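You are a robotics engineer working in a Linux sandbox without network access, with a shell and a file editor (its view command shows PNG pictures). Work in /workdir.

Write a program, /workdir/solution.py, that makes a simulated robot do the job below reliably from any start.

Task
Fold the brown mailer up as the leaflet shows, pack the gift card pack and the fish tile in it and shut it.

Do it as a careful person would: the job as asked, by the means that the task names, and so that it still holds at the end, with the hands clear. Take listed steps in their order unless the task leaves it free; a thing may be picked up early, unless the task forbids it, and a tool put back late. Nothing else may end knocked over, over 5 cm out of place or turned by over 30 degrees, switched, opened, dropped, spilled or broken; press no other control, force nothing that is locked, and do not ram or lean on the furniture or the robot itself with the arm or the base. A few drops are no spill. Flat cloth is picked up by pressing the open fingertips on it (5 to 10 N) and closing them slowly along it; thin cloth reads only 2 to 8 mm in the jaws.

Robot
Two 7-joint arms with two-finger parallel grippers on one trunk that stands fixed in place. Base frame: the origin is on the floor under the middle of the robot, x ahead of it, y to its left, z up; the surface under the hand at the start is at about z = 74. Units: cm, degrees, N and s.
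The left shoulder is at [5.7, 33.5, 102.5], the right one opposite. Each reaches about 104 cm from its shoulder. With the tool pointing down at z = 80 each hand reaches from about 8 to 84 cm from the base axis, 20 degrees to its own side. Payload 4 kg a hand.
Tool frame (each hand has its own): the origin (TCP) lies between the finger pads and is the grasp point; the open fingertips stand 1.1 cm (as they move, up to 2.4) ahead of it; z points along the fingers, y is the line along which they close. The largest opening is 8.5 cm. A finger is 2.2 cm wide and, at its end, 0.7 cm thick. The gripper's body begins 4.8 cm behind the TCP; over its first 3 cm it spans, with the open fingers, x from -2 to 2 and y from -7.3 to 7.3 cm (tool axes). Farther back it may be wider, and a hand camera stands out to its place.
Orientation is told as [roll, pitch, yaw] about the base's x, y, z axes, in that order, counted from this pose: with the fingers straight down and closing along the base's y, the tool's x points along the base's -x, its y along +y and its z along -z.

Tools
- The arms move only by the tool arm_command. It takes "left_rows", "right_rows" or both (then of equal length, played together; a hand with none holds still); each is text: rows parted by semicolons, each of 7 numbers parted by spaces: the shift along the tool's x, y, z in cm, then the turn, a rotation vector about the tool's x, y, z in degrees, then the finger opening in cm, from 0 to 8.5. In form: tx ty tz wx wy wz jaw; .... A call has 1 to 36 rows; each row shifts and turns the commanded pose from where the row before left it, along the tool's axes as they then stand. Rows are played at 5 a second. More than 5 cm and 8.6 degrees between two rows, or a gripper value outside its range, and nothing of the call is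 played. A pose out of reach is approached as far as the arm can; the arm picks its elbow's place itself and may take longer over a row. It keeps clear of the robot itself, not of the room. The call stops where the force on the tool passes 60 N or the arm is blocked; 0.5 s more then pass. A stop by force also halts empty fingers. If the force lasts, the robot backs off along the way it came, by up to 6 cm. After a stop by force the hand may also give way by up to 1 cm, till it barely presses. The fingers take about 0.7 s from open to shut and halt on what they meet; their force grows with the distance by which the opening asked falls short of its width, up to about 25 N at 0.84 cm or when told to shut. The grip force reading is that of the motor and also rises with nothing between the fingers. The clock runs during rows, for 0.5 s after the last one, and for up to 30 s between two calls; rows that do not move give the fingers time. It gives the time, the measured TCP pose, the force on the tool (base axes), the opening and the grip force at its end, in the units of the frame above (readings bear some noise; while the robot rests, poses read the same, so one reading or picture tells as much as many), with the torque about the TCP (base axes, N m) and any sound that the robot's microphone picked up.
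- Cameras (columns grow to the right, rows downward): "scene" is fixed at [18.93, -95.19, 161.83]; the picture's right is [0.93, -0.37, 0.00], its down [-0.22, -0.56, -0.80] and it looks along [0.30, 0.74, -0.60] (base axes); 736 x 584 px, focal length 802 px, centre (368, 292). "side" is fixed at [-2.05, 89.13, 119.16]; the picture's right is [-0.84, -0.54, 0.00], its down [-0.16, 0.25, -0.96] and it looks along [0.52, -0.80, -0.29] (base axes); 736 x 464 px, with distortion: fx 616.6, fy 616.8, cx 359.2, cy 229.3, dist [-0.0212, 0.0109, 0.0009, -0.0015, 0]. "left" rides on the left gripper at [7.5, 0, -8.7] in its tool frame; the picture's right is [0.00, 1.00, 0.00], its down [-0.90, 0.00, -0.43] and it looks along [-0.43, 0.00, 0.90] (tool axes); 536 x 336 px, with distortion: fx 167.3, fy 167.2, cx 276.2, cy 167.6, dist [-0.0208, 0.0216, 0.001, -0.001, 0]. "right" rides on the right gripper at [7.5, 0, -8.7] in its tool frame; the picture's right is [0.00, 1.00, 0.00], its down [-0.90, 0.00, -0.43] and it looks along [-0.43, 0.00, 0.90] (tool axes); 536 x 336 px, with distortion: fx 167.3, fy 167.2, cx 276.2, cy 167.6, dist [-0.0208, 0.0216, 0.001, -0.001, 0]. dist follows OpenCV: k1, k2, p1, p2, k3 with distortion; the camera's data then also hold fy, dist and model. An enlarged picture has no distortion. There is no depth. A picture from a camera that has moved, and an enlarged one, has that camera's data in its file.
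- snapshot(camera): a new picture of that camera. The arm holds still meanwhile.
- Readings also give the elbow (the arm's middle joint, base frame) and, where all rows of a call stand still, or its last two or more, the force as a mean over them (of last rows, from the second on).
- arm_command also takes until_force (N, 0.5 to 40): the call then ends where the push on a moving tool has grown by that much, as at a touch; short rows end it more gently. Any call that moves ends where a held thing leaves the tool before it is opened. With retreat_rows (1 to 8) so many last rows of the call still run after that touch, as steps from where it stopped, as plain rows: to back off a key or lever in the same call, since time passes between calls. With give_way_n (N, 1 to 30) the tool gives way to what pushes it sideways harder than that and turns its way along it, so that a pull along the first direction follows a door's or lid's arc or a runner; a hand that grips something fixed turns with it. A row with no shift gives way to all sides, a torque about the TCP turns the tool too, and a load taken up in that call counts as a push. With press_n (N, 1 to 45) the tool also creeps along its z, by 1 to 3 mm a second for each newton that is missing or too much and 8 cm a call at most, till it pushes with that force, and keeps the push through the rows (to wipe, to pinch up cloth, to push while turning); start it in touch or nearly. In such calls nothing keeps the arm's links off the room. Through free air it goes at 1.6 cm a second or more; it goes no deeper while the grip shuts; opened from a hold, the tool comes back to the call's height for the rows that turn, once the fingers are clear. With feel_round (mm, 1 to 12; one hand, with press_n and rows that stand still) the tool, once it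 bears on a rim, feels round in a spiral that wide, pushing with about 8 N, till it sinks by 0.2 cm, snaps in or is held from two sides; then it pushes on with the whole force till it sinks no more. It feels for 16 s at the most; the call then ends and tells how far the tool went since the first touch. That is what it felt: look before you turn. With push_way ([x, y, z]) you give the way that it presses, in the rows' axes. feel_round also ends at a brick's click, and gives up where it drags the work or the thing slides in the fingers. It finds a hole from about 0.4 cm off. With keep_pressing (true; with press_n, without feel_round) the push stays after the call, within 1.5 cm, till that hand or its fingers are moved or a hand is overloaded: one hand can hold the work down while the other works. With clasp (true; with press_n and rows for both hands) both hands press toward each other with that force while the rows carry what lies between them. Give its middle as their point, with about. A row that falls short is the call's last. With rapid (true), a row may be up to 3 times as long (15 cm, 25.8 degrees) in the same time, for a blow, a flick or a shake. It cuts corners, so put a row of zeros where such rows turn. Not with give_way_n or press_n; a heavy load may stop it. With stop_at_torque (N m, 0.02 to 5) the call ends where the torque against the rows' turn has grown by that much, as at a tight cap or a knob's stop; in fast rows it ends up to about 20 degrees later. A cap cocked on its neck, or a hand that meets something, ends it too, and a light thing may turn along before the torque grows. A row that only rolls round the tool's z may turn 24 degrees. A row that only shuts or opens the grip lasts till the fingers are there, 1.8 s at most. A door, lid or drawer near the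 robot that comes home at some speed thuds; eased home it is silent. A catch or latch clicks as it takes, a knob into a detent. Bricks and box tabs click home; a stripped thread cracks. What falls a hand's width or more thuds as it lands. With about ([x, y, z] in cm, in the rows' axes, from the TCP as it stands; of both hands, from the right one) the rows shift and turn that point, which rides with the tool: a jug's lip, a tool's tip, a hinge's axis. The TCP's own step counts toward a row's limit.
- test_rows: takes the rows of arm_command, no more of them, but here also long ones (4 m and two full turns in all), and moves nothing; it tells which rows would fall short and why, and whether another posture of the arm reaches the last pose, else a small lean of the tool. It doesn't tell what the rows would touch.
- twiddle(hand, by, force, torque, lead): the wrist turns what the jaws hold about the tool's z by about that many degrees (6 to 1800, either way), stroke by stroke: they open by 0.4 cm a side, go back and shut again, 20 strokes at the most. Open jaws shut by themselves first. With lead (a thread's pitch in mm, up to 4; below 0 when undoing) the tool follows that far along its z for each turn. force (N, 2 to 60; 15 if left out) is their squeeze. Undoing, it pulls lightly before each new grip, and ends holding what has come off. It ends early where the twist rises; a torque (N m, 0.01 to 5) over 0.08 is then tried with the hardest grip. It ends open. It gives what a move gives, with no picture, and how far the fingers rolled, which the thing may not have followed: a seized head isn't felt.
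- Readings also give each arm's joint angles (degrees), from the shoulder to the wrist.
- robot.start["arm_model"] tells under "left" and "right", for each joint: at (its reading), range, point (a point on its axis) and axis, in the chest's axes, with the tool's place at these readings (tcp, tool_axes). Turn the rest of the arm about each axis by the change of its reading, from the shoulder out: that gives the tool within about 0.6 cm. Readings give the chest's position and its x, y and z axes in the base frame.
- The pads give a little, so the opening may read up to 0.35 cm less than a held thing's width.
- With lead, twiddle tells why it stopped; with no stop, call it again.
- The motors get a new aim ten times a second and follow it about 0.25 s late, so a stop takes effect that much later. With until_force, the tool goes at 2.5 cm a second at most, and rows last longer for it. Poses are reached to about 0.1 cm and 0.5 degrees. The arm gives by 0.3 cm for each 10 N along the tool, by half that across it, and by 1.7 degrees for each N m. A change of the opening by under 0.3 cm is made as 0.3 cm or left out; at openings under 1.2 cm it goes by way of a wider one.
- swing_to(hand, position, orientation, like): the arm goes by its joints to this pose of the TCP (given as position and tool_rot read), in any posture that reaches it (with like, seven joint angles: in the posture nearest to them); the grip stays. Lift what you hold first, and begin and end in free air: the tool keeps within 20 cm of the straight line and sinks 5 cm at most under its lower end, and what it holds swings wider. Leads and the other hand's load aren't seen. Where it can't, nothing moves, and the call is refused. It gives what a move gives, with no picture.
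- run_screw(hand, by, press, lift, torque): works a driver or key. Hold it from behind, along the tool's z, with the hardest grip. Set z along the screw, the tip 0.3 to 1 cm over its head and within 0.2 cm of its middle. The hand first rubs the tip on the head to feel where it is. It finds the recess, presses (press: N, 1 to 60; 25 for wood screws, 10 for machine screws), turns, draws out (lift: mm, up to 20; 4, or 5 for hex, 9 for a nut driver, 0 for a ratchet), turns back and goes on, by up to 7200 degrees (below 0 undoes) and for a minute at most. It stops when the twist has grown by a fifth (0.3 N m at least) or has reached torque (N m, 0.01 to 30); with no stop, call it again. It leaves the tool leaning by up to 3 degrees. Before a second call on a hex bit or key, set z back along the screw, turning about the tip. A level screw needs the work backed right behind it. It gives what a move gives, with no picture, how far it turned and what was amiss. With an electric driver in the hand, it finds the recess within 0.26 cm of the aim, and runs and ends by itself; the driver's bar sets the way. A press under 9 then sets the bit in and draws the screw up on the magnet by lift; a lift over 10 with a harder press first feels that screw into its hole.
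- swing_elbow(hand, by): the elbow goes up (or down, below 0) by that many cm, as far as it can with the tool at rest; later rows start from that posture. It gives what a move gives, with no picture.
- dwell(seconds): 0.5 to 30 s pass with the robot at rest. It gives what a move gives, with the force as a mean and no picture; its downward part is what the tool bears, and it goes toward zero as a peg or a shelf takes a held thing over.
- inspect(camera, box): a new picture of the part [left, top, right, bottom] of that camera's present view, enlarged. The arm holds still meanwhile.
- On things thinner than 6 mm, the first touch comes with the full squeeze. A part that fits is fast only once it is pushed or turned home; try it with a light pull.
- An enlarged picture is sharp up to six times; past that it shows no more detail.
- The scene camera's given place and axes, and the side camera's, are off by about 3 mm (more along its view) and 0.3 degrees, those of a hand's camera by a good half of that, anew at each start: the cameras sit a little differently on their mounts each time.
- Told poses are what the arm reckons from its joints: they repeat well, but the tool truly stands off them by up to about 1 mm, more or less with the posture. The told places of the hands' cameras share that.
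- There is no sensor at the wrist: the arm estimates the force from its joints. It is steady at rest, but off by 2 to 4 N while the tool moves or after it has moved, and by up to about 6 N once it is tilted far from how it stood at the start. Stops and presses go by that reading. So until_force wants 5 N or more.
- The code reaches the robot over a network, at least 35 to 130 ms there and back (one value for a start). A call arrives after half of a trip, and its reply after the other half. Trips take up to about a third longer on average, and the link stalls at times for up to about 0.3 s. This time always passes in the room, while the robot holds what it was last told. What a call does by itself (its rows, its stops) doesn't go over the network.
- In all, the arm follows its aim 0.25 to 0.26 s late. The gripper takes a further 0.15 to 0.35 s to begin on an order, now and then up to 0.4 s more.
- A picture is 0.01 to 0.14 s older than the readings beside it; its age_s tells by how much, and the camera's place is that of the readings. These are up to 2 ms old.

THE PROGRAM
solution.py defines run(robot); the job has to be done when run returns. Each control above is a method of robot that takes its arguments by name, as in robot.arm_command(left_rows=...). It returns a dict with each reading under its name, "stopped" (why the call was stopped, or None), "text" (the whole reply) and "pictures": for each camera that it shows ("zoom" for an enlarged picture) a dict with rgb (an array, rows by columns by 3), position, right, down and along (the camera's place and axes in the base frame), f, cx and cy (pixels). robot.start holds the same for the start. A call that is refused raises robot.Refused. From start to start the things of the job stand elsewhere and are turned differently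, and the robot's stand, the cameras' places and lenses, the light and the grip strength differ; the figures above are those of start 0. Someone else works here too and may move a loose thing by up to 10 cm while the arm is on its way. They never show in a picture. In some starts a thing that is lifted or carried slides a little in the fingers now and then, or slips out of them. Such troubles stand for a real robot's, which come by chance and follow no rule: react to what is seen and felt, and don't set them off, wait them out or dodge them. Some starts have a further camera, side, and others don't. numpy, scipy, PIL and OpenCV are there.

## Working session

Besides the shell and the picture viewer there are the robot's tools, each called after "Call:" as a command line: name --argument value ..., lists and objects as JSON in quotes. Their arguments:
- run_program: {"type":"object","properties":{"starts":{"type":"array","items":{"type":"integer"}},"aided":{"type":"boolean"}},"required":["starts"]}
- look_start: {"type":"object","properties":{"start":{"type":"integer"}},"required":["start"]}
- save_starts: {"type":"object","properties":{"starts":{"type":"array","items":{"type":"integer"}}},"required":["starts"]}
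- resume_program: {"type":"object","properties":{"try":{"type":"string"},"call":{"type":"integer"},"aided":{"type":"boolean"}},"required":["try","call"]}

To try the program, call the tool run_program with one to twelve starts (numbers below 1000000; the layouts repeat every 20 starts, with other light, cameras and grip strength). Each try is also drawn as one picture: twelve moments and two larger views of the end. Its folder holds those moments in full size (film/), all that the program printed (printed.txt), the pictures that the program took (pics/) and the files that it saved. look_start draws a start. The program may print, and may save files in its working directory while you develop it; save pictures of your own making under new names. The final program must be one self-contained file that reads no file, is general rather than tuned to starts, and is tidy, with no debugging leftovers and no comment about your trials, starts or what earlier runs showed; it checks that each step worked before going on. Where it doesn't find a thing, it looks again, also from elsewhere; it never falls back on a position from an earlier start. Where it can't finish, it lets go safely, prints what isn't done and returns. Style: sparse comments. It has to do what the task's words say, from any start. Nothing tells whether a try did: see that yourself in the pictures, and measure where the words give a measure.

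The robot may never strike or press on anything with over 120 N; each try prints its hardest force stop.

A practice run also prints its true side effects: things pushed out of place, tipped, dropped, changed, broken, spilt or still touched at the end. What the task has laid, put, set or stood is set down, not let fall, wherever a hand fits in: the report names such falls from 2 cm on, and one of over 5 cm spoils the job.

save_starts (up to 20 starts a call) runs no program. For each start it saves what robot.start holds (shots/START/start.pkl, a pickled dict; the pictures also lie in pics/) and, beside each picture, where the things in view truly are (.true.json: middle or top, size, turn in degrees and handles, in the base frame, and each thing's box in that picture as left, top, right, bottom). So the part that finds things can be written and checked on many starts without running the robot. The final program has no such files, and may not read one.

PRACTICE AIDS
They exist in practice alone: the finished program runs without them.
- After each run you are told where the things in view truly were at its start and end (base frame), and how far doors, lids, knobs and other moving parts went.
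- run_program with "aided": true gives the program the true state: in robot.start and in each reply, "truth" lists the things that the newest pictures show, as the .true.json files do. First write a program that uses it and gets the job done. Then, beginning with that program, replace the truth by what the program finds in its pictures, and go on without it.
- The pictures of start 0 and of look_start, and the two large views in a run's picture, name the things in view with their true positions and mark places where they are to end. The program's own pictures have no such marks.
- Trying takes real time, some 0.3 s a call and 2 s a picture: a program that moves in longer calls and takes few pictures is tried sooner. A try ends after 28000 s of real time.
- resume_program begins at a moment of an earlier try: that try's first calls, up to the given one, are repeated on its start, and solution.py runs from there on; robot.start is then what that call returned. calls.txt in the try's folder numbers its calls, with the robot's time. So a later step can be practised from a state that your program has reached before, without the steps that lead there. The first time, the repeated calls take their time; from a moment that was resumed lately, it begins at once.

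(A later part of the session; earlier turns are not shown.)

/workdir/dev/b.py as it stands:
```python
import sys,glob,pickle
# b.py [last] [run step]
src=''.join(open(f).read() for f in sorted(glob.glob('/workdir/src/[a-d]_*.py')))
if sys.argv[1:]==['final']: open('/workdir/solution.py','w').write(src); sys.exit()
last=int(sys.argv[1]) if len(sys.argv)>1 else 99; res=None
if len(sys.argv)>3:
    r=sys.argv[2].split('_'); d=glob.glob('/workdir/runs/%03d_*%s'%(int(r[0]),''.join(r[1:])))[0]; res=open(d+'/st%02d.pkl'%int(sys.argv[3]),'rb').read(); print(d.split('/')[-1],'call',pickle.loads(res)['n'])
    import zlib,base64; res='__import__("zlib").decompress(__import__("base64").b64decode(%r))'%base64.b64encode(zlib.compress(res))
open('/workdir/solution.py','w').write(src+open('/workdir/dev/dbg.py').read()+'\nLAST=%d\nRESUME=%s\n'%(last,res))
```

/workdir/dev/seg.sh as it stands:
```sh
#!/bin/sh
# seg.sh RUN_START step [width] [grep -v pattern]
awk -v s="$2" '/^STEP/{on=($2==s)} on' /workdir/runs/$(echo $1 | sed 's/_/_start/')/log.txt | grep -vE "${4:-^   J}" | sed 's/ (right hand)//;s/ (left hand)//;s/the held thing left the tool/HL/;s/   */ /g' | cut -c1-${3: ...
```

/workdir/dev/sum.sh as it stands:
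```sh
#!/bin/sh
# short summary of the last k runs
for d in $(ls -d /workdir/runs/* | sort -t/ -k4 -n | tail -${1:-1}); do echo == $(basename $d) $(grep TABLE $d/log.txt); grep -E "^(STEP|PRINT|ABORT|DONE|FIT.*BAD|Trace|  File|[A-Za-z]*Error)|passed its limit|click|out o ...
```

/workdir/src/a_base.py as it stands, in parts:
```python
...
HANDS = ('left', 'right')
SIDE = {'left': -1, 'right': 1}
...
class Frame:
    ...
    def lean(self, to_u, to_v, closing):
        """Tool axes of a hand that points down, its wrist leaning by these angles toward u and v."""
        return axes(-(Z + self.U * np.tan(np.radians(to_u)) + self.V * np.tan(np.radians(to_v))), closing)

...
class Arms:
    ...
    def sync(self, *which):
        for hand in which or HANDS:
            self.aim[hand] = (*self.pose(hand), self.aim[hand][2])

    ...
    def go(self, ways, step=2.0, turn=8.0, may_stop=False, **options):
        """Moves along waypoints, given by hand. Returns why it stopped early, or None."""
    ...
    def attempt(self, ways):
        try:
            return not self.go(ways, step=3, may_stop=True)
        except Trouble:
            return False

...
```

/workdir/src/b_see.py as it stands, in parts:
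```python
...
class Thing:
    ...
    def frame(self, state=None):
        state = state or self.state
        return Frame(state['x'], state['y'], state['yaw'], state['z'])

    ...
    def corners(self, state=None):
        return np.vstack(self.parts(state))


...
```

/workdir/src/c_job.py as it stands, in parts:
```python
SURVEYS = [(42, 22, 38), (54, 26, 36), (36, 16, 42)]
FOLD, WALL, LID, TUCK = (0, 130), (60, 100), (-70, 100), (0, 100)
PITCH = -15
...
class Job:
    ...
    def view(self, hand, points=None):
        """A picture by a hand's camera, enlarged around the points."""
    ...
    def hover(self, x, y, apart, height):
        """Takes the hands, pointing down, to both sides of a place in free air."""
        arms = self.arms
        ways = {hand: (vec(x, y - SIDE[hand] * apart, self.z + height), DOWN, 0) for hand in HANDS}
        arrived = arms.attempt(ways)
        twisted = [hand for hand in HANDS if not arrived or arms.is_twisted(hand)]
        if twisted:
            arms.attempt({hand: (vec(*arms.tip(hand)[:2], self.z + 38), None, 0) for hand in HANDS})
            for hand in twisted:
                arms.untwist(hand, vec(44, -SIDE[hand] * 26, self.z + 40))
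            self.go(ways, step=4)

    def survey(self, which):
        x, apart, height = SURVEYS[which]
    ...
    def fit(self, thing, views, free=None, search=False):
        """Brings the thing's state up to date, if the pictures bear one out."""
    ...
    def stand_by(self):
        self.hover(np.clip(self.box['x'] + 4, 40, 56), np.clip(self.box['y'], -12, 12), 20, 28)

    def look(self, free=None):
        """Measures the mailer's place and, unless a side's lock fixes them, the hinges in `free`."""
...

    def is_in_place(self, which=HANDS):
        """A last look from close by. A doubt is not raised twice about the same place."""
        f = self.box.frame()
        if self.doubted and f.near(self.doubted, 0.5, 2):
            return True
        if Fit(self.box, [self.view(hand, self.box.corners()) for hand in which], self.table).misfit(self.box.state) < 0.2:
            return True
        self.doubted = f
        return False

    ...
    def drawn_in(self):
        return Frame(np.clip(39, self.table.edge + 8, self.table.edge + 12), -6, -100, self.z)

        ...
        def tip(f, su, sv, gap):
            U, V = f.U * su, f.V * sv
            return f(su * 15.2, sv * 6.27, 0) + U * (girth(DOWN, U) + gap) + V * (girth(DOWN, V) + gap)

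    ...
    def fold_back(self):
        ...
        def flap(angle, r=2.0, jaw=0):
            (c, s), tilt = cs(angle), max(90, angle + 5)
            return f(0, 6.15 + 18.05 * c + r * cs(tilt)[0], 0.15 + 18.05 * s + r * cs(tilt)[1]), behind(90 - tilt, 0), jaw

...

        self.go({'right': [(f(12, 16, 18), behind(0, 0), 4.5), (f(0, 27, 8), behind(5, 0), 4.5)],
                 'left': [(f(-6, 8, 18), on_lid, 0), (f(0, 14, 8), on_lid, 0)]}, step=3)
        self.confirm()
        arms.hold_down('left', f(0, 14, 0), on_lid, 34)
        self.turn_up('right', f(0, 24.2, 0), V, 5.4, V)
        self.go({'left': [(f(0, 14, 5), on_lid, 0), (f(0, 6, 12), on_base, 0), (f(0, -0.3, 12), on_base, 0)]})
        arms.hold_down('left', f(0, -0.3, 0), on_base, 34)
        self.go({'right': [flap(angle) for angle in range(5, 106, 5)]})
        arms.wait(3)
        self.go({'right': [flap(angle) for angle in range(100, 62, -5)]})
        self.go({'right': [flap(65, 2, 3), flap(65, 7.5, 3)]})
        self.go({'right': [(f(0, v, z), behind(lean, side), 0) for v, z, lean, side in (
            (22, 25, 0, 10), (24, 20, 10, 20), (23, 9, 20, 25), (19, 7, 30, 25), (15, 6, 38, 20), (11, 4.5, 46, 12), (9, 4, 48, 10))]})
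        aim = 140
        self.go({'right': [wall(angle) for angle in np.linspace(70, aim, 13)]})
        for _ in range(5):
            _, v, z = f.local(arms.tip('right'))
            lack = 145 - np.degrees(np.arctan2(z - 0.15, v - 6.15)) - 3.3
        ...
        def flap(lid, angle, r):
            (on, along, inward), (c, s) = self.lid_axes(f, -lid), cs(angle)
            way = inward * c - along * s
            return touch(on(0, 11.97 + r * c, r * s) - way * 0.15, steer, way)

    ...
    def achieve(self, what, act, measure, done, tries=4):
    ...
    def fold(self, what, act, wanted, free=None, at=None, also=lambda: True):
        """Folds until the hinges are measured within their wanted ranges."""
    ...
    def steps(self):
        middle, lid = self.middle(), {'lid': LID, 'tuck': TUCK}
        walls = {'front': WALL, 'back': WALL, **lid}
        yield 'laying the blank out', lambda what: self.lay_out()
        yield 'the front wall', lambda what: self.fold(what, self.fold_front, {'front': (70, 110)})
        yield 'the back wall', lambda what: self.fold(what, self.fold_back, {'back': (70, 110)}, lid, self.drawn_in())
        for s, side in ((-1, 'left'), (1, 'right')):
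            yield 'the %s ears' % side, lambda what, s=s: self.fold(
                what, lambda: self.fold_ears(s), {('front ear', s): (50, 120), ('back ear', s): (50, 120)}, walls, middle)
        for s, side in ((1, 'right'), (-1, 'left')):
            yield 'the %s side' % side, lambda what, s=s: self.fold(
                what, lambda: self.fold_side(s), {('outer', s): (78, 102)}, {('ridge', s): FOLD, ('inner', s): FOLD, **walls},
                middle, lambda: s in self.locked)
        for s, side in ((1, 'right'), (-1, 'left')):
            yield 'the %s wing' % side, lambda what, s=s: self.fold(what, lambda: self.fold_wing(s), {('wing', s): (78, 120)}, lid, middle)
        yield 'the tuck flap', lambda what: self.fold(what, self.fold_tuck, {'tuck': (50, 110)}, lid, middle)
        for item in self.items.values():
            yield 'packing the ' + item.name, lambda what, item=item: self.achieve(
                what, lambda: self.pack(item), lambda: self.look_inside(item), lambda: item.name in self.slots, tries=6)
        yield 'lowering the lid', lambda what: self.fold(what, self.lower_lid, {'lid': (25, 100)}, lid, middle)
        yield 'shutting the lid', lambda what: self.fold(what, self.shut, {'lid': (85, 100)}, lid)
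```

Call:
run_program --starts '[105,106,107,108]' --aided true

```text
start 105: the program ran to its end; ended at 746 s after 363 calls; force stops 0; side effects: none; picture: runs/073_start105/film.png
truly, at the start (base frame, cm): brown mailer middle [37.6, 3.8, 74.1], turned -100.0 degrees; gift card pack middle [51.9, -24.8, 74.8], turned 130.0 degrees; brown mailer inside top [38.0, 3.8, 74.3], turned -100.0 degrees; fish tile middle [63.5, 27.3, 74.8], turned 140.0 degrees; brown mailer left back ear middle [48.6, 14.4, 74.1], turned to 0.0 degrees (shut 90.0, open 0.0); brown mailer left inner wall middle [40.9, 23.2, 74.1], turned to 0.0 degrees (shut 90.0, open 0.0); brown mailer left wall top middle [40.3, 19.9, 74.1], turned to 0.0 degrees (shut 90.0, open 0.0); brown mailer left outer wall middle [39.7, 16.5, 74.1], turned to 0.0 degrees (shut 90.0, open 0.0); brown mailer left lid wing middle [57.5, 11.6, 74.1], turned to 0.0 degrees (shut 90.0, open 0.0); brown mailer right lid wing middle [53.9, -10.0, 74.1], turned to 0.0 degrees (shut 90.0, open 0.0); brown mailer right back ear middle [44.5, -9.8, 74.1], turned to 0.0 degrees (shut 90.0, open 0.0); brown mailer right inner wall middle [34.3, -15.5, 74.1], turned to 0.0 degrees (shut 90.0, open 0.0); brown mailer left front ear middle [30.7, 17.4, 74.1], turned to -0.0 degrees (shut 90.0, open 0.0); brown mailer right wall top middle [34.9, -12.2, 74.1], turned to 0.0 degrees (shut 90.0, open 0.0); brown mailer back wall middle [46.7, 2.3, 74.1], turned to -0.0 degrees (shut 90.0, open 0.0); brown mailer right outer wall middle [35.5, -8.9, 74.1], turned to 0.0 degrees (shut 90.0, open 0.0)
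truly, at the end (base frame, cm): brown mailer middle [40.0, -0.8, 74.1], turned -88.0 degrees; gift card pack middle [39.7, -4.4, 75.1], turned -88.0 degrees; brown mailer inside top [40.4, -0.8, 74.3], turned -88.0 degrees; fish tile middle [40.1, 3.2, 75.1], turned 90.0 degrees; brown mailer right wall top middle [40.3, -10.3, 80.3], turned to 84.6 degrees (shut 90.0, open 0.0); brown mailer left wall top middle [39.8, 8.7, 80.3], turned to 86.4 degrees (shut 90.0, open 0.0); brown mailer right outer wall middle [40.3, -10.6, 77.2], turned to 89.6 degrees (shut 90.0, open 0.0); brown mailer right lid wing middle [40.3, -9.2, 77.8], turned to 95.9 degrees (shut 90.0, open 0.0); brown mailer right back ear middle [43.6, -10.2, 77.0], turned to 89.6 degrees (shut 90.0, open 0.0); brown mailer right inner wall middle [40.3, -9.9, 77.3], turned to 94.7 degrees (shut 90.0, open 0.0); brown mailer left lid wing middle [39.8, 7.8, 77.8], turned to 93.8 degrees (shut 90.0, open 0.0); brown mailer left back ear middle [43.1, 8.8, 77.0], turned to 89.6 degrees (shut 90.0, open 0.0); brown mailer left outer wall middle [39.8, 9.1, 77.2], turned to 89.6 degrees (shut 90.0, open 0.0); brown mailer left inner wall middle [39.8, 8.4, 77.3], turned to 92.9 degrees (shut 90.0, open 0.0); brown mailer right front ear middle [36.8, -10.4, 77.1], turned to 89.5 degrees (shut 90.0, open 0.0); brown mailer left front ear middle [36.3, 8.6, 77.1], turned to 89.5 degrees (shut 90.0, open 0.0)
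truly, parts that move: brown mailer left back ear turns from 90 (shut) to 0 (open) degrees: 0 at the start, -31.9 to 144.3 on the way, 89.6 at the end; brown mailer left inner wall turns from 90 (shut) to 0 (open) degrees: 0 at the start, 0 to 130.6 on the way, 92.9 at the end; brown mailer left wall top turns from 90 (shut) to 0 (open) degrees: 0 at the start, -3.3 to 89.2 on the way, 86.4 at the end; brown mailer left outer wall turns from 90 (shut) to 0 (open) degrees: 0 at the start, -0.1 to 90.5 on the way, 89.6 at the end; brown mailer left lid wing turns from 90 (shut) to 0 (open) degrees: 0 at the start, 0 to 160.5 on the way, 93.8 at the end; brown mailer right lid wing turns from 90 (shut) to 0 (open) degrees: 0 at the start, 0 to 163.9 on the way, 95.9 at the end; brown mailer right back ear turns from 90 (shut) to 0 (open) degrees: 0 at the start, -31.9 to 144.2 on the way, 89.6 at the end; brown mailer right inner wall turns from 90 (shut) to 0 (open) degrees: 0 at the start, 0 to 126.3 on the way, 94.7 at the end

start 106: the program ran to its end; ended at 872 s after 440 calls; force stops 0; side effects: none; picture: runs/073_start106/film.png
truly, at the start (base frame, cm): brown mailer middle [40.7, 1.7, 74.1], turned -104.0 degrees; gift card pack middle [60.1, -26.6, 74.8], turned -113.0 degrees; brown mailer inside top [41.1, 1.6, 74.3], turned -104.0 degrees; fish tile middle [55.5, 25.0, 74.8], turned 28.0 degrees; brown mailer left inner wall middle [45.5, 20.8, 74.1], turned to 0.0 degrees (shut 90.0, open 0.0); brown mailer left wall top middle [44.7, 17.5, 74.1], turned to 0.0 degrees (shut 90.0, open 0.0); brown mailer left back ear middle [52.5, 11.4, 74.1], turned to 0.0 degrees (shut 90.0, open 0.0); brown mailer left outer wall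 middle [43.9, 14.2, 74.1], turned to 0.0 degrees (shut 90.0, open 0.0); brown mailer left lid wing middle [61.2, 7.9, 74.1], turned to 0.0 degrees (shut 90.0, open 0.0); brown mailer left front ear middle [34.9, 15.8, 74.1], turned to -0.0 degrees (shut 90.0, open 0.0); brown mailer right back ear middle [46.6, -12.3, 74.1], turned to 0.0 degrees (shut 90.0, open 0.0); brown mailer right lid wing middle [55.9, -13.4, 74.1], turned to 0.0 degrees (shut 90.0, open 0.0); brown mailer back wall middle [49.7, -0.5, 74.1], turned to -0.0 degrees (shut 90.0, open 0.0); brown mailer right inner wall middle [36.0, -17.3, 74.1], turned to 0.0 degrees (shut 90.0, open 0.0); brown mailer right wall top middle [36.8, -14.1, 74.1], turned to 0.0 degrees (shut 90.0, open 0.0); brown mailer right outer wall middle [37.6, -10.8, 74.1], turned to 0.0 degrees (shut 90.0, open 0.0)
truly, at the end (base frame, cm): brown mailer middle [40.6, 0.0, 74.1], turned -93.0 degrees; gift card pack middle [40.6, -3.8, 75.1], turned -93.0 degrees; brown mailer inside top [41.0, 0.0, 74.3], turned -93.0 degrees; fish tile middle [40.8, 3.6, 75.1], turned -93.0 degrees; brown mailer left wall top middle [41.1, 9.5, 80.3], turned to 88.6 degrees (shut 90.0, open 0.0); brown mailer right wall top middle [40.1, -9.5, 80.3], turned to 90.1 degrees (shut 90.0, open 0.0); brown mailer left outer wall middle [41.1, 9.8, 77.2], turned to 89.5 degrees (shut 90.0, open 0.0); brown mailer left lid wing middle [41.0, 8.4, 77.8], turned to 95.8 degrees (shut 90.0, open 0.0); brown mailer right back ear middle [43.5, -9.7, 77.0], turned to 89.6 degrees (shut 90.0, open 0.0); brown mailer right lid wing middle [40.2, -8.5, 77.8], turned to 94.7 degrees (shut 90.0, open 0.0); brown mailer left back ear middle [44.4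, 9.3, 77.0], turned to 89.6 degrees (shut 90.0, open 0.0); brown mailer right outer wall middle [40.1, -9.9, 77.2], turned to 89.5 degrees (shut 90.0, open 0.0); brown mailer left inner wall middle [41.1, 9.1, 77.3], turned to 90.7 degrees (shut 90.0, open 0.0); brown mailer right inner wall middle [40.2, -9.1, 77.2], turned to 89.2 degrees (shut 90.0, open 0.0); brown mailer left front ear middle [37.6, 9.7, 77.1], turned to 89.5 degrees (shut 90.0, open 0.0); brown mailer right front ear middle [36.7, -9.3, 77.1], turned to 89.5 degrees (shut 90.0, open 0.0)
truly, parts that move: brown mailer left inner wall turns from 90 (shut) to 0 (open) degrees: 0 at the start, 0 to 134.5 on the way, 90.7 at the end; brown mailer left wall top turns from 90 (shut) to 0 (open) degrees: 0 at the start, -3.3 to 91.5 on the way, 88.6 at the end; brown mailer left back ear turns from 90 (shut) to 0 (open) degrees: 0 at the start, -38 to 144.3 on the way, 89.6 at the end; brown mailer left outer wall turns from 90 (shut) to 0 (open) degrees: 0 at the start, -0.1 to 90.5 on the way, 89.5 at the end; brown mailer left lid wing turns from 90 (shut) to 0 (open) degrees: 0 at the start, 0 to 164.1 on the way, 95.8 at the end; brown mailer left front ear turns from 90 (shut) to 0 (open) degrees: -0 at the start, -19.3 to 149.1 on the way, 89.5 at the end; brown mailer right back ear turns from 90 (shut) to 0 (open) degrees: 0 at the start, -38 to 145.6 on the way, 89.6 at the end; brown mailer right lid wing turns from 90 (shut) to 0 (open) degrees: 0 at the start, 0 to 162.5 on the way, 94.7 at the end

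start 107: the program ran to its end; ended at 843 s after 405 calls; force stops 0; side effects: none; picture: runs/073_start107/film.png
truly, at the start (base frame, cm): brown mailer middle [52.4, -10.1, 74.1], turned 101.0 degrees; gift card pack middle [40.8, -36.0, 74.8], turned 124.0 degrees; brown mailer inside top [52.0, -10.2, 74.3], turned 101.0 degrees; fish tile middle [54.2, 22.6, 74.8], turned -63.0 degrees; brown mailer left inner wall middle [56.1, -29.4, 74.1], turned to 0.0 degrees (shut 90.0, open 0.0); brown mailer left wall top middle [55.4, -26.1, 74.1], turned to 0.0 degrees (shut 90.0, open 0.0); brown mailer left back ear middle [45.8, -23.8, 74.1], turned to 0.0 degrees (shut 90.0, open 0.0); brown mailer left outer wall middle [54.8, -22.8, 74.1], turned to 0.0 degrees (shut 90.0, open 0.0); brown mailer right inner wall middle [48.7, 9.2, 74.1], turned to 0.0 degrees (shut 90.0, open 0.0); brown mailer right wall top middle [49.3, 5.9, 74.1], turned to 0.0 degrees (shut 90.0, open 0.0); brown mailer left lid wing middle [36.4, -24.3, 74.1], turned to 0.0 degrees (shut 90.0, open 0.0); brown mailer right outer wall middle [50.0, 2.6, 74.1], turned to 0.0 degrees (shut 90.0, open 0.0); brown mailer left front ear middle [63.6, -20.4, 74.1], turned to -0.0 degrees (shut 90.0, open 0.0); brown mailer right back ear middle [41.2, 0.2, 74.1], turned to 0.0 degrees (shut 90.0, open 0.0); brown mailer right front ear middle [59.0, 3.6, 74.1], turned to -0.0 degrees (shut 90.0, open 0.0); brown mailer right lid wing middle [32.3, -2.8, 74.1], turned to 0.0 degrees (shut 90.0, open 0.0)
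truly, at the end (base frame, cm): brown mailer middle [41.8, -0.5, 74.1], turned -92.0 degrees; gift card pack middle [41.4, -4.6, 75.1], turned -91.0 degrees; brown mailer inside top [42.2, -0.6, 74.3], turned -92.0 degrees; fish tile middle [41.8, 3.1, 75.1], turned -92.0 degrees; brown mailer left wall top middle [42.2, 9.0, 80.3], turned to 85.7 degrees (shut 90.0, open 0.0); brown mailer right wall top middle [41.4, -10.1, 80.2], turned to 92.0 degrees (shut 90.0, open 0.0); brown mailer left lid wing middle [42.2, 7.9, 77.8], turned to 95.4 degrees (shut 90.0, open 0.0); brown mailer left outer wall middle [42.2, 9.3, 77.2], turned to 89.6 degrees (shut 90.0, open 0.0); brown mailer right back ear middle [44.8, -10.2, 77.0], turned to 89.6 degrees (shut 90.0, open 0.0); brown mailer right outer wall middle [41.4, -10.4, 77.2], turned to 89.6 degrees (shut 90.0, open 0.0); brown mailer left back ear middle [45.6, 8.8, 77.0], turned to 89.6 degrees (shut 90.0, open 0.0); brown mailer right lid wing middle [41.5, -9.0, 77.8], turned to 95.8 degrees (shut 90.0, open 0.0); brown mailer left inner wall middle [42.2, 8.6, 77.3], turned to 93.7 degrees (shut 90.0, open 0.0); brown mailer right inner wall middle [41.4, -9.7, 77.2], turned to 87.3 degrees (shut 90.0, open 0.0); brown mailer left front ear middle [38.8, 9.1, 77.1], turned to 89.5 degrees (shut 90.0, open 0.0); brown mailer right front ear middle [38.0, -9.9, 77.1], turned to 89.5 degrees (shut 90.0, open 0.0)
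truly, parts that move: brown mailer left inner wall turns from 90 (shut) to 0 (open) degrees: 0 at the start, 0 to 134.4 on the way, 93.7 at the end; brown mailer left wall top turns from 90 (shut) to 0 (open) degrees: 0 at the start, -3.2 to 88.2 on the way, 85.7 at the end; brown mailer left back ear turns from 90 (shut) to 0 (open) degrees: 0 at the start, -46.4 to 145.4 on the way, 89.6 at the end; brown mailer left outer wall turns from 90 (shut) to 0 (open) degrees: 0 at the start, -0.2 to 90.5 on the way, 89.6 at the end; brown mailer right inner wall turns from 90 (shut) to 0 (open) degrees: 0 at the start, 0 to 130 on the way, 87.3 at the end; brown mailer right wall top turns from 90 (shut) to 0 (open) degrees: 0 at the start, -3.2 to 93.2 on the way, 92 at the end; brown mailer left lid wing turns from 90 (shut) to 0 (open) degrees: 0 at the start, 0 to 162.2 on the way, 95.4 at the end; brown mailer right outer wall turns from 90 (shut) to 0 (open) degrees: 0 at the start, -0.1 to 90.5 on the way, 89.6 at the end

start 108: the program ran to its end; ended at 1149 s after 611 calls; force stops 0; side effects: none; picture: runs/073_start108/film.png
truly, at the start (base frame, cm): brown mailer middle [40.6, 5.8, 74.1], turned 155.0 degrees; gift card pack middle [49.1, -32.9, 74.8], turned 156.0 degrees; brown mailer inside top [40.5, 5.5, 74.3], turned 155.0 degrees; fish tile middle [60.3, 27.8, 74.8], turned -49.0 degrees; brown mailer front wall middle [44.5, 14.2, 74.1], turned to 0.0 degrees (shut 90.0, open 0.0); brown mailer left front ear middle [55.5, 8.9, 74.1], turned to -0.0 degrees (shut 90.0, open 0.0); brown mailer right front ear middle [33.3, 19.2, 74.1], turned to -0.0 degrees (shut 90.0, open 0.0); brown mailer left lid wing middle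 [42.9, -15.4, 74.1], turned to 0.0 degrees (shut 90.0, open 0.0); brown mailer left back ear middle [47.9, -7.5, 74.1], turned to 0.0 degrees (shut 90.0, open 0.0); brown mailer lid middle [33.0, -10.7, 74.1], turned to -0.0 degrees (shut 90.0, open 0.0); brown mailer back wall middle [36.8, -2.5, 74.1], turned to -0.0 degrees (shut 90.0, open 0.0); brown mailer left outer wall middle [52.3, 0.4, 74.1], turned to 0.0 degrees (shut 90.0, open 0.0); brown mailer left wall top middle [55.4, -1.0, 74.1], turned to 0.0 degrees (shut 90.0, open 0.0); brown mailer right outer wall middle [28.9, 11.2, 74.1], turned to 0.0 degrees (shut 90.0, open 0.0); brown mailer tuck flap middle [29.3, -18.6, 74.1], turned to -0.0 degrees (shut 90.0, open 0.0); brown mailer left inner wall middle [58.4, -2.4, 74.1], turned to 0.0 degrees (shut 90.0, open 0.0)
truly, at the end (base frame, cm): brown mailer middle [39.8, 0.0, 74.1], turned -94.0 degrees; gift card pack middle [39.5, -3.4, 75.1], turned -94.0 degrees; brown mailer inside top [40.2, 0.0, 74.3], turned -94.0 degrees; fish tile middle [40.3, 4.1, 75.1], turned -95.0 degrees; brown mailer right wall top middle [39.1, -9.5, 80.3], turned to 86.6 degrees (shut 90.0, open 0.0); brown mailer left wall top middle [40.6, 9.5, 80.3], turned to 86.6 degrees (shut 90.0, open 0.0); brown mailer right back ear middle [42.4, -9.7, 77.0], turned to 89.6 degrees (shut 90.0, open 0.0); brown mailer right lid wing middle [39.2, -8.5, 77.8], turned to 94.6 degrees (shut 90.0, open 0.0); brown mailer right outer wall middle [39.1, -9.8, 77.2], turned to 89.6 degrees (shut 90.0, open 0.0); brown mailer right inner wall middle [39.1, -9.1, 77.3], turned to 92.8 degrees (shut 90.0, open 0.0); brown mailer left outer wall middle [40.6, 9.9, 77.2], turned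 to 89.6 degrees (shut 90.0, open 0.0); brown mailer left lid wing middle [40.5, 8.5, 77.8], turned to 94.9 degrees (shut 90.0, open 0.0); brown mailer left inner wall middle [40.5, 9.1, 77.3], turned to 92.7 degrees (shut 90.0, open 0.0); brown mailer left back ear middle [43.9, 9.3, 77.0], turned to 89.6 degrees (shut 90.0, open 0.0); brown mailer left front ear middle [37.1, 9.8, 77.1], turned to 89.5 degrees (shut 90.0, open 0.0); brown mailer right front ear middle [35.7, -9.2, 77.1], turned to 89.5 degrees (shut 90.0, open 0.0)
truly, parts that move: brown mailer front wall turns from 90 (shut) to 0 (open) degrees: 0 at the start, 0 to 144.5 on the way, 89.2 at the end; brown mailer left front ear turns from 90 (shut) to 0 (open) degrees: -0 at the start, -18.2 to 146.9 on the way, 89.5 at the end; brown mailer right front ear turns from 90 (shut) to 0 (open) degrees: -0 at the start, -18.2 to 149.3 on the way, 89.5 at the end; brown mailer left lid wing turns from 90 (shut) to 0 (open) degrees: 0 at the start, 0 to 162.6 on the way, 94.9 at the end; brown mailer left back ear turns from 90 (shut) to 0 (open) degrees: 0 at the start, -27.9 to 143.8 on the way, 89.6 at the end; brown mailer lid turns from 90 (shut) to 0 (open) degrees: -0 at the start, -48.6 to 91 on the way, 91 at the end; brown mailer back wall turns from 90 (shut) to 0 (open) degrees: -0 at the start, -0.1 to 147 on the way, 91.2 at the end; brown mailer left outer wall turns from 90 (shut) to 0 (open) degrees: 0 at the start, -0.1 to 90.5 on the way, 89.6 at the end
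the back wall: a pose is out of reach
moving the mailer: the fingers missed the card
moving the mailer: the fingers missed the card
moving the mailer: the mailer seems to have been moved
moving the mailer: the fingers missed the card
```

```bash
cd /workdir; sh dev/sum.sh 4
```

```text
== 073_start105 TABLE z 74.04 edge 21.0 foot 69.5
S 0@9 1@35 2@59 3@95 4@123 5@140 c184:32N 6@195 c233:2N 7@246 8@260 9@274 10@286 11@307 12@328 13@344
DONE t=746
== 073_start106 TABLE z 73.95 edge 25.5 foot 76.0
S 0@9 1@54 2@78 3@114 4@142 5@159 c249:28N 6@261 c301:22N 7@312 8@326 9@340 10@352 11@373 12@394 13@421
DONE t=871
== 073_start107 TABLE z 73.99 edge 21.0 foot 70.5
S 0@12 1@73 2@96 3@131 4@159 5@176 c227:3N 6@241 c274:18N 7@288 8@302 9@316 10@328 11@349 12@370 13@386
DONE t=843
== 073_start108 TABLE z 73.97 edge 20.5 foot 71.0
S 0@9 1@36 2@60
#80 fold_back:953 r(34.0 -6.8 93.59)F(2 -10 1)o0.32  ['right hand out of reach, approached as far as the arm can: row 21 (row 21: the arm would meet t
PRINT the back wall: a pose is out of reach
PRINT moving the mailer: the fingers missed the card
PRINT moving the mailer: the fingers missed the card
FIT@140 mailer BAD m 0.21 (33.4 -5.0 -94.8) err 1.63 -0.09 0.5 back=27/40 lid=-49/-0 tuck=71/28
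FIT@143 mailer BAD m 0.18 0.18 (33.2 -5.1 -94.8) err 1.44 -0.23 0.5 back=30/40 lid=-52/-0 tuck=69/28
FIT@149 mailer BAD m 0.21 (33.3 -5.0 -95.1) err 1.53 -0.06 0.1 back=28/40 lid=-49/0 tuck=77/28
FIT@152 mailer BAD m 0.19 0.18 (33.3 -5.1 -95.0) err 1.50 -0.23 0.3 back=24/40 lid=-44/0 tuck=78/28
PRINT moving the mailer: the mailer seems to have been moved
FIT@170 mailer BAD m 0.22 (33.3 -4.9 -95.7) err 1.46 0.02 -0.5 back=22/40 lid=-42/0 tuck=76/28
FIT@173 mailer BAD m 0.18 0.19 (33.3 -5.3 -95.3) err 1.52 -0.38 -0.0 back=23/40 lid=-44/0 tuck=77/28
PRINT moving the mailer: the fingers missed the card
FIT@191 mailer BAD m 0.18 (37.2 -5.3 -95.9) err 1.93 -0.09 -0.1 back=29/41 lid=-52/0 tuck=80/28
```

```bash
cd /workdir; sh dev/seg.sh 073_108 2 260 xxxx | sed -n '1,4p;17,45p'; sh dev/sum.sh 1 130 40 | tail -n +15
```

```text
STEP 2 the back wall call 60 t=114
#61 fold_back:946 l(46.2 -8.7 81.89)F(2 -1 -1) r(59.3 -11.2 81.88)F(1 -3 0)o4.46 | 32.5 -6.5 -99.9
CONF@63 m 0.05 err 0.00 0.12 -0.2
#64 hold_down:253 l(46.2 -8.8 75.64)F(1 -1 -2) | 32.5 -6.5 -99.9
#77 hold_down:253 l(32.2 -6.2 75.67)F(-0 -1 0) | 32.5 -6.6 -100.2
#78 hold_down:255 l(32.2 -6.2 74.69)F(-2 8 28) | 32.5 -6.6 -99.9
#79 bear:250 l(32.2 -6.2 74.69)F(-3 9 34) | 32.5 -6.6 -99.9
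#80 fold_back:953 r(34.0 -6.8 93.59)F(2 -10 1)o0.32 ['right hand out of reach, approached as far as the arm can: row 21 (row 21: the arm would meet the other arm; short by 0.7 cm and 2.0 degrees)'] | 32.5 -6.6 -99.9 back=98 lid=8 tuck=2
 joints [33.3, 55.0, -51.9, 126.7, 108.4, 57.6, 29.6] [36.4, 12.5, -25.1, 114.6, 29.2, 51.8, 1.2]
PRINT the back wall: a pose is out of reach
#81 withdraw:1228 l(32.3 -6.6 74.45)F(-0 -1 20)o3.24 | 32.5 -6.6 -99.9
#82 withdraw:1228 r(34.1 -6.6 93.76)F(2 -4 1)o2.99 | 32.5 -6.6 -99.9 back=92 tuck=24
#83 withdraw:1228 l(29.5 -4.8 79.01)F(1 -1 -0)o2.99 STOP 3: HL | 31.9 -6.4 -99.7 back=90 lid=6 tuck=28
#84 withdraw:1228 r(31.6 -6.2 101.42)F(-0 -3 1)o2.99 | 24.8 -4.3 -93.5 tilt39 back=39 lid=0
#85 withdraw:1228 l(29.5 -3.6 80.91)F(0 -1 -0)o2.99 ["left hand out of reach, approached as far as the arm can: row 2 (row 2: the arm would meet the robot's body; short by 0.7 cm and 4.0 degrees)"] | 24.8 -4.3 -93.5 tilt39 front=82
 J left [98, 33, 45, 124, 136, -20, -8]
 joints [97.5, 32.6, 45.2, 124.4, 136.5, -20.3, -7.5] [36.3, 6.0, -27.5, 105.8, 22.1, 65.6, 7.6]
#86 withdraw:1228 r(31.6 -9.1 106.42)F(1 -4 1)o2.99 | 24.8 -4.3 -93.5 tilt39
#87 withdraw:1228 l(29.5 3.3 101.90)F(0 -1 -2)o2.99 | 24.8 -4.3 -93.5 tilt39
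 J left [142, 24, 113, 113, 154, -60, -8]
#88 withdraw:1228 r(31.7 -16.1 101.98)F(1 -3 1)o2.99 | 24.8 -4.3 -93.5 tilt39
#89 hover:617 l(39.9 13.5 102.01)F(1 -2 0) r(40.0 -26.4 101.97)F(-0 -2 0) | 24.8 -4.3 -93.5 tilt39
 J left [85, 25, 80, 95, 155, -81, -2]
#90 hover:620 l(39.9 13.3 112.04)F(1 2 -2) r(40.1 -26.3 111.99)F(0 -2 2) | 24.8 -4.3 -93.5 tilt39
 J left [84, 21, 82, 78, 159, -97, -6]
#91 hover:622 l(44.0 26.0 111.53)F(-0 -2 -0) | 24.8 -4.3 -93.5 tilt39
#92 hover:623 l(39.8 13.6 101.98)F(2 -1 -2) r(40.0 -26.3 101.95)F(0 -2 2) | 24.8 -4.3 -93.5 tilt39
FIT@94 mailer ok m 0.07 (23.4 -4.0 -93.5) err -1.37 0.27 0.0 back=6/39 lid=-7/-0 tuck=34/28
#95 hover:617 l(39.9 16.0 101.97)F(3 -0 -1) r(40.0 -24.0 101.98)F(0 -4 1) | 24.8 -4.3 -93.5 tilt39
FIT@97 mailer ok m 0.07 (23.4 -4.1 -93.5) err -1.37 0.15 0.0 back=8/39 lid=-9/-0 tuck=34/28
#98 bring_to:994 l(44.0 23.8 101.98)F(0 -2 0) | 24.8 -4.3 -93.5 tilt39
#99 by_front_wall:983 r(16.8 -3.8 83.12)F(1 -2 -0)o3.02 | 24.8 -4.3 -93.5 tilt39
CONF@101 m 0.06 err -1.37 0.15 0.0
FIT@191 mailer BAD m 0.18 (37.2 -5.3 -95.9) err 1.93 -0.09 -0.1 back=29/41 lid=-52/0 tuck=80/28
FIT@194 mailer BAD m 0.19 0.16 (37.0 -5.7 -95.2) err 1.75 -0.46 0.7 back=44/41 lid=-69/0 tuck=65/28
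FIT@200 mailer BAD m 0.20 (37.2 -5.2 -95.7) err 1.91 -0.05 0.1 back=22/41 lid=-41/0 tuck=90/28
FIT@203 mailer BAD m 0.19 0.16 (37.1 -5.6 -95.3) err 1.76 -0.43 0.6 back=46/41 lid=-69/0 tuck=66/28
S 3@244 4@289 5@306 c352:34N 6@365 c401:32N 7@415 8@440 9@454 10@477 11@498 12@519 13@535
ABORT Unfinished('shutting the lid did not succeed') [-29.4, 30.0, -75.6, 90.5, 29.6, 81.9, 131.8] [-27.2, 30.7, -74.2, 89.6, 29.3
```

```bash
cd /workdir; sh dev/seg.sh 073_108 13 200 | grep -E "FIT|CONF|PRINT|STOP"; grep -h -A30 "^STEP 13" runs/07[23]*/log.txt | grep FIT | cut -c1-120; ls runs/073_start108/f5[4-9]*.jpg
```

```text
CONF@538 m 0.03 err -0.15 0.17 0.2
FIT@554 mailer ok m 0.03 (41.2 -0.1 -92.7) err -0.15 0.07 0.3 lid=80/91 tuck=92/89
CONF@557 m 0.06 err -0.15 0.07 0.3
FIT@573 mailer ok m 0.02 (40.7 -0.0 -93.5) err -0.23 0.09 0.0 lid=80/91 tuck=92/89
CONF@576 m 0.06 err -0.23 0.09 -0.5
FIT@592 mailer ok m 0.03 (40.2 0.2 -93.8) err -0.21 0.26 -0.0 lid=80/91 tuck=91/89
CONF@595 m 0.06 err -0.21 0.26 0.2
FIT@611 mailer ok m 0.03 (39.6 0.1 -94.4) err -0.16 0.14 -0.0 lid=80/91 tuck=92/89
FIT@428 mailer ok m 0.01 (39.3 0.1 -96.5) err 0.25 0.18 0.0 lid=90/91 tuck=89/89
FIT@430 mailer ok m 0.02 (41.3 0.0 -94.4) err 0.17 -0.30 0.8 lid=90/91 tuck=89/89
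FIT@387 mailer ok m 0.01 (39.0 0.3 -94.9) err 0.02 0.14 0.1 lid=90/91 tuck=89/89
FIT@381 mailer ok m 0.03 (40.1 -0.1 -94.4) err -0.09 -0.13 0.1 lid=97/91 tuck=71/89
FIT@383 mailer ok m 0.01 (39.7 -0.9 -92.6) err -0.04 -0.22 -0.0 lid=90/91 tuck=89/89
FIT@363 mailer ok m 0.01 (39.9 -0.7 -88.6) err -0.09 0.08 -0.1 lid=90/91 tuck=89/89
FIT@440 mailer ok m 0.01 (40.3 -0.0 -92.9) err -0.27 -0.03 0.1 lid=90/91 tuck=89/89
FIT@405 mailer ok m 0.02 (42.1 -0.7 -92.9) err 0.26 -0.24 -0.5 lid=90/91 tuck=89/89
FIT@554 mailer ok m 0.03 (41.2 -0.1 -92.7) err -0.15 0.07 0.3 lid=80/91 tuck=92/89
runs/073_start108/f554.jpg
runs/073_start108/f573.jpg
runs/073_start108/f592.jpg
```

View /workdir/runs/073_start108/f554.jpg

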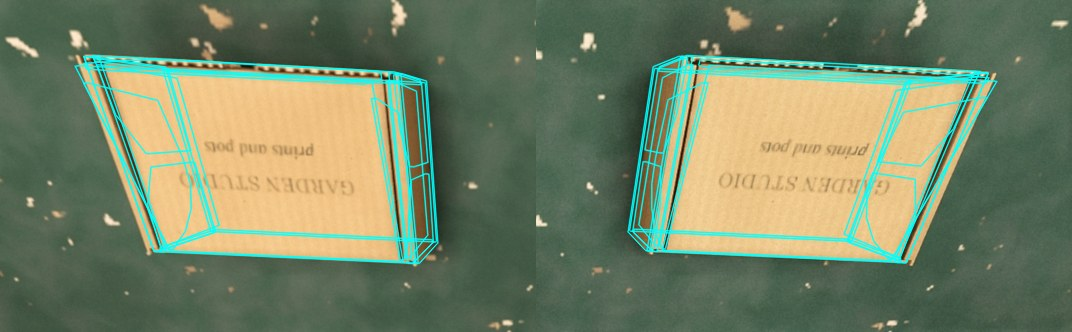

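```bash
cd /workdir; python3 - <<'E'
p='src/c_job.py'; s=open(p).read()
def rep(a,b,n=1):
    global s
    assert s.count(a)==n,(a,s.count(a)); s=s.replace(a,b)
rep("(0, 130), (60, 100), (-70, 100), (0, 100)","(0, 130), (60, 100), (-70, 91), (0, 100)")
rep("""            self.go(ways, step=4)

    def survey""","""        if twisted or any(np.linalg.norm(arms.tip(hand) - ways[hand][0]) > 0.3 for hand in HANDS):
            arms.sync()
            self.go(ways, step=4)

    def survey""")
rep("""    def is_in_place(self""","""    def look_across(self, free):
        \"\"\"Measures again from low on both sides, where a lid that stands ajar shows.\"\"\"
        self.look(free)
        f = self.box.frame()
        self.go({hand: (f(s * 22, 3, 14), f.lean(s * 25, 0, -f.U), 0) for hand, s in SIDE.items()}, step=3)
        self.fit(self.box, [self.view(hand, self.box.corners()) for hand in HANDS], free)
        self.stand_by()

    def is_in_place(self""")
rep("np.clip(39, self.table.edge + 8, self.table.edge + 12)","max(self.table.edge + 8, min(39, self.table.foot - 36.5))")
rep("""        self.go({'right': [flap(angle) for angle in range(5, 106, 5)]})
""","""        self.go({'right': [flap(angle) for angle in range(5, 96, 5)]})
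        arms.attempt({'right': [flap(100), flap(105)]})
""")
rep("[flap(angle) for angle in range(100, 62, -5)]","[flap(angle) for angle in range(95, 62, -5)]")
rep("""        yield 'shutting the lid', lambda what: self.fold(what, self.shut, {'lid': (85, 100)}, lid)
""","""        yield 'shutting the lid', lambda what: self.achieve(
            what, self.shut, lambda: self.look_across(lid), lambda: self.box['lid'] > 83 and self.box['tuck'] > 76, tries=3)
""")
open(p,'w').write(s)
E
python3 dev/b.py
```

```text
(no output)
```

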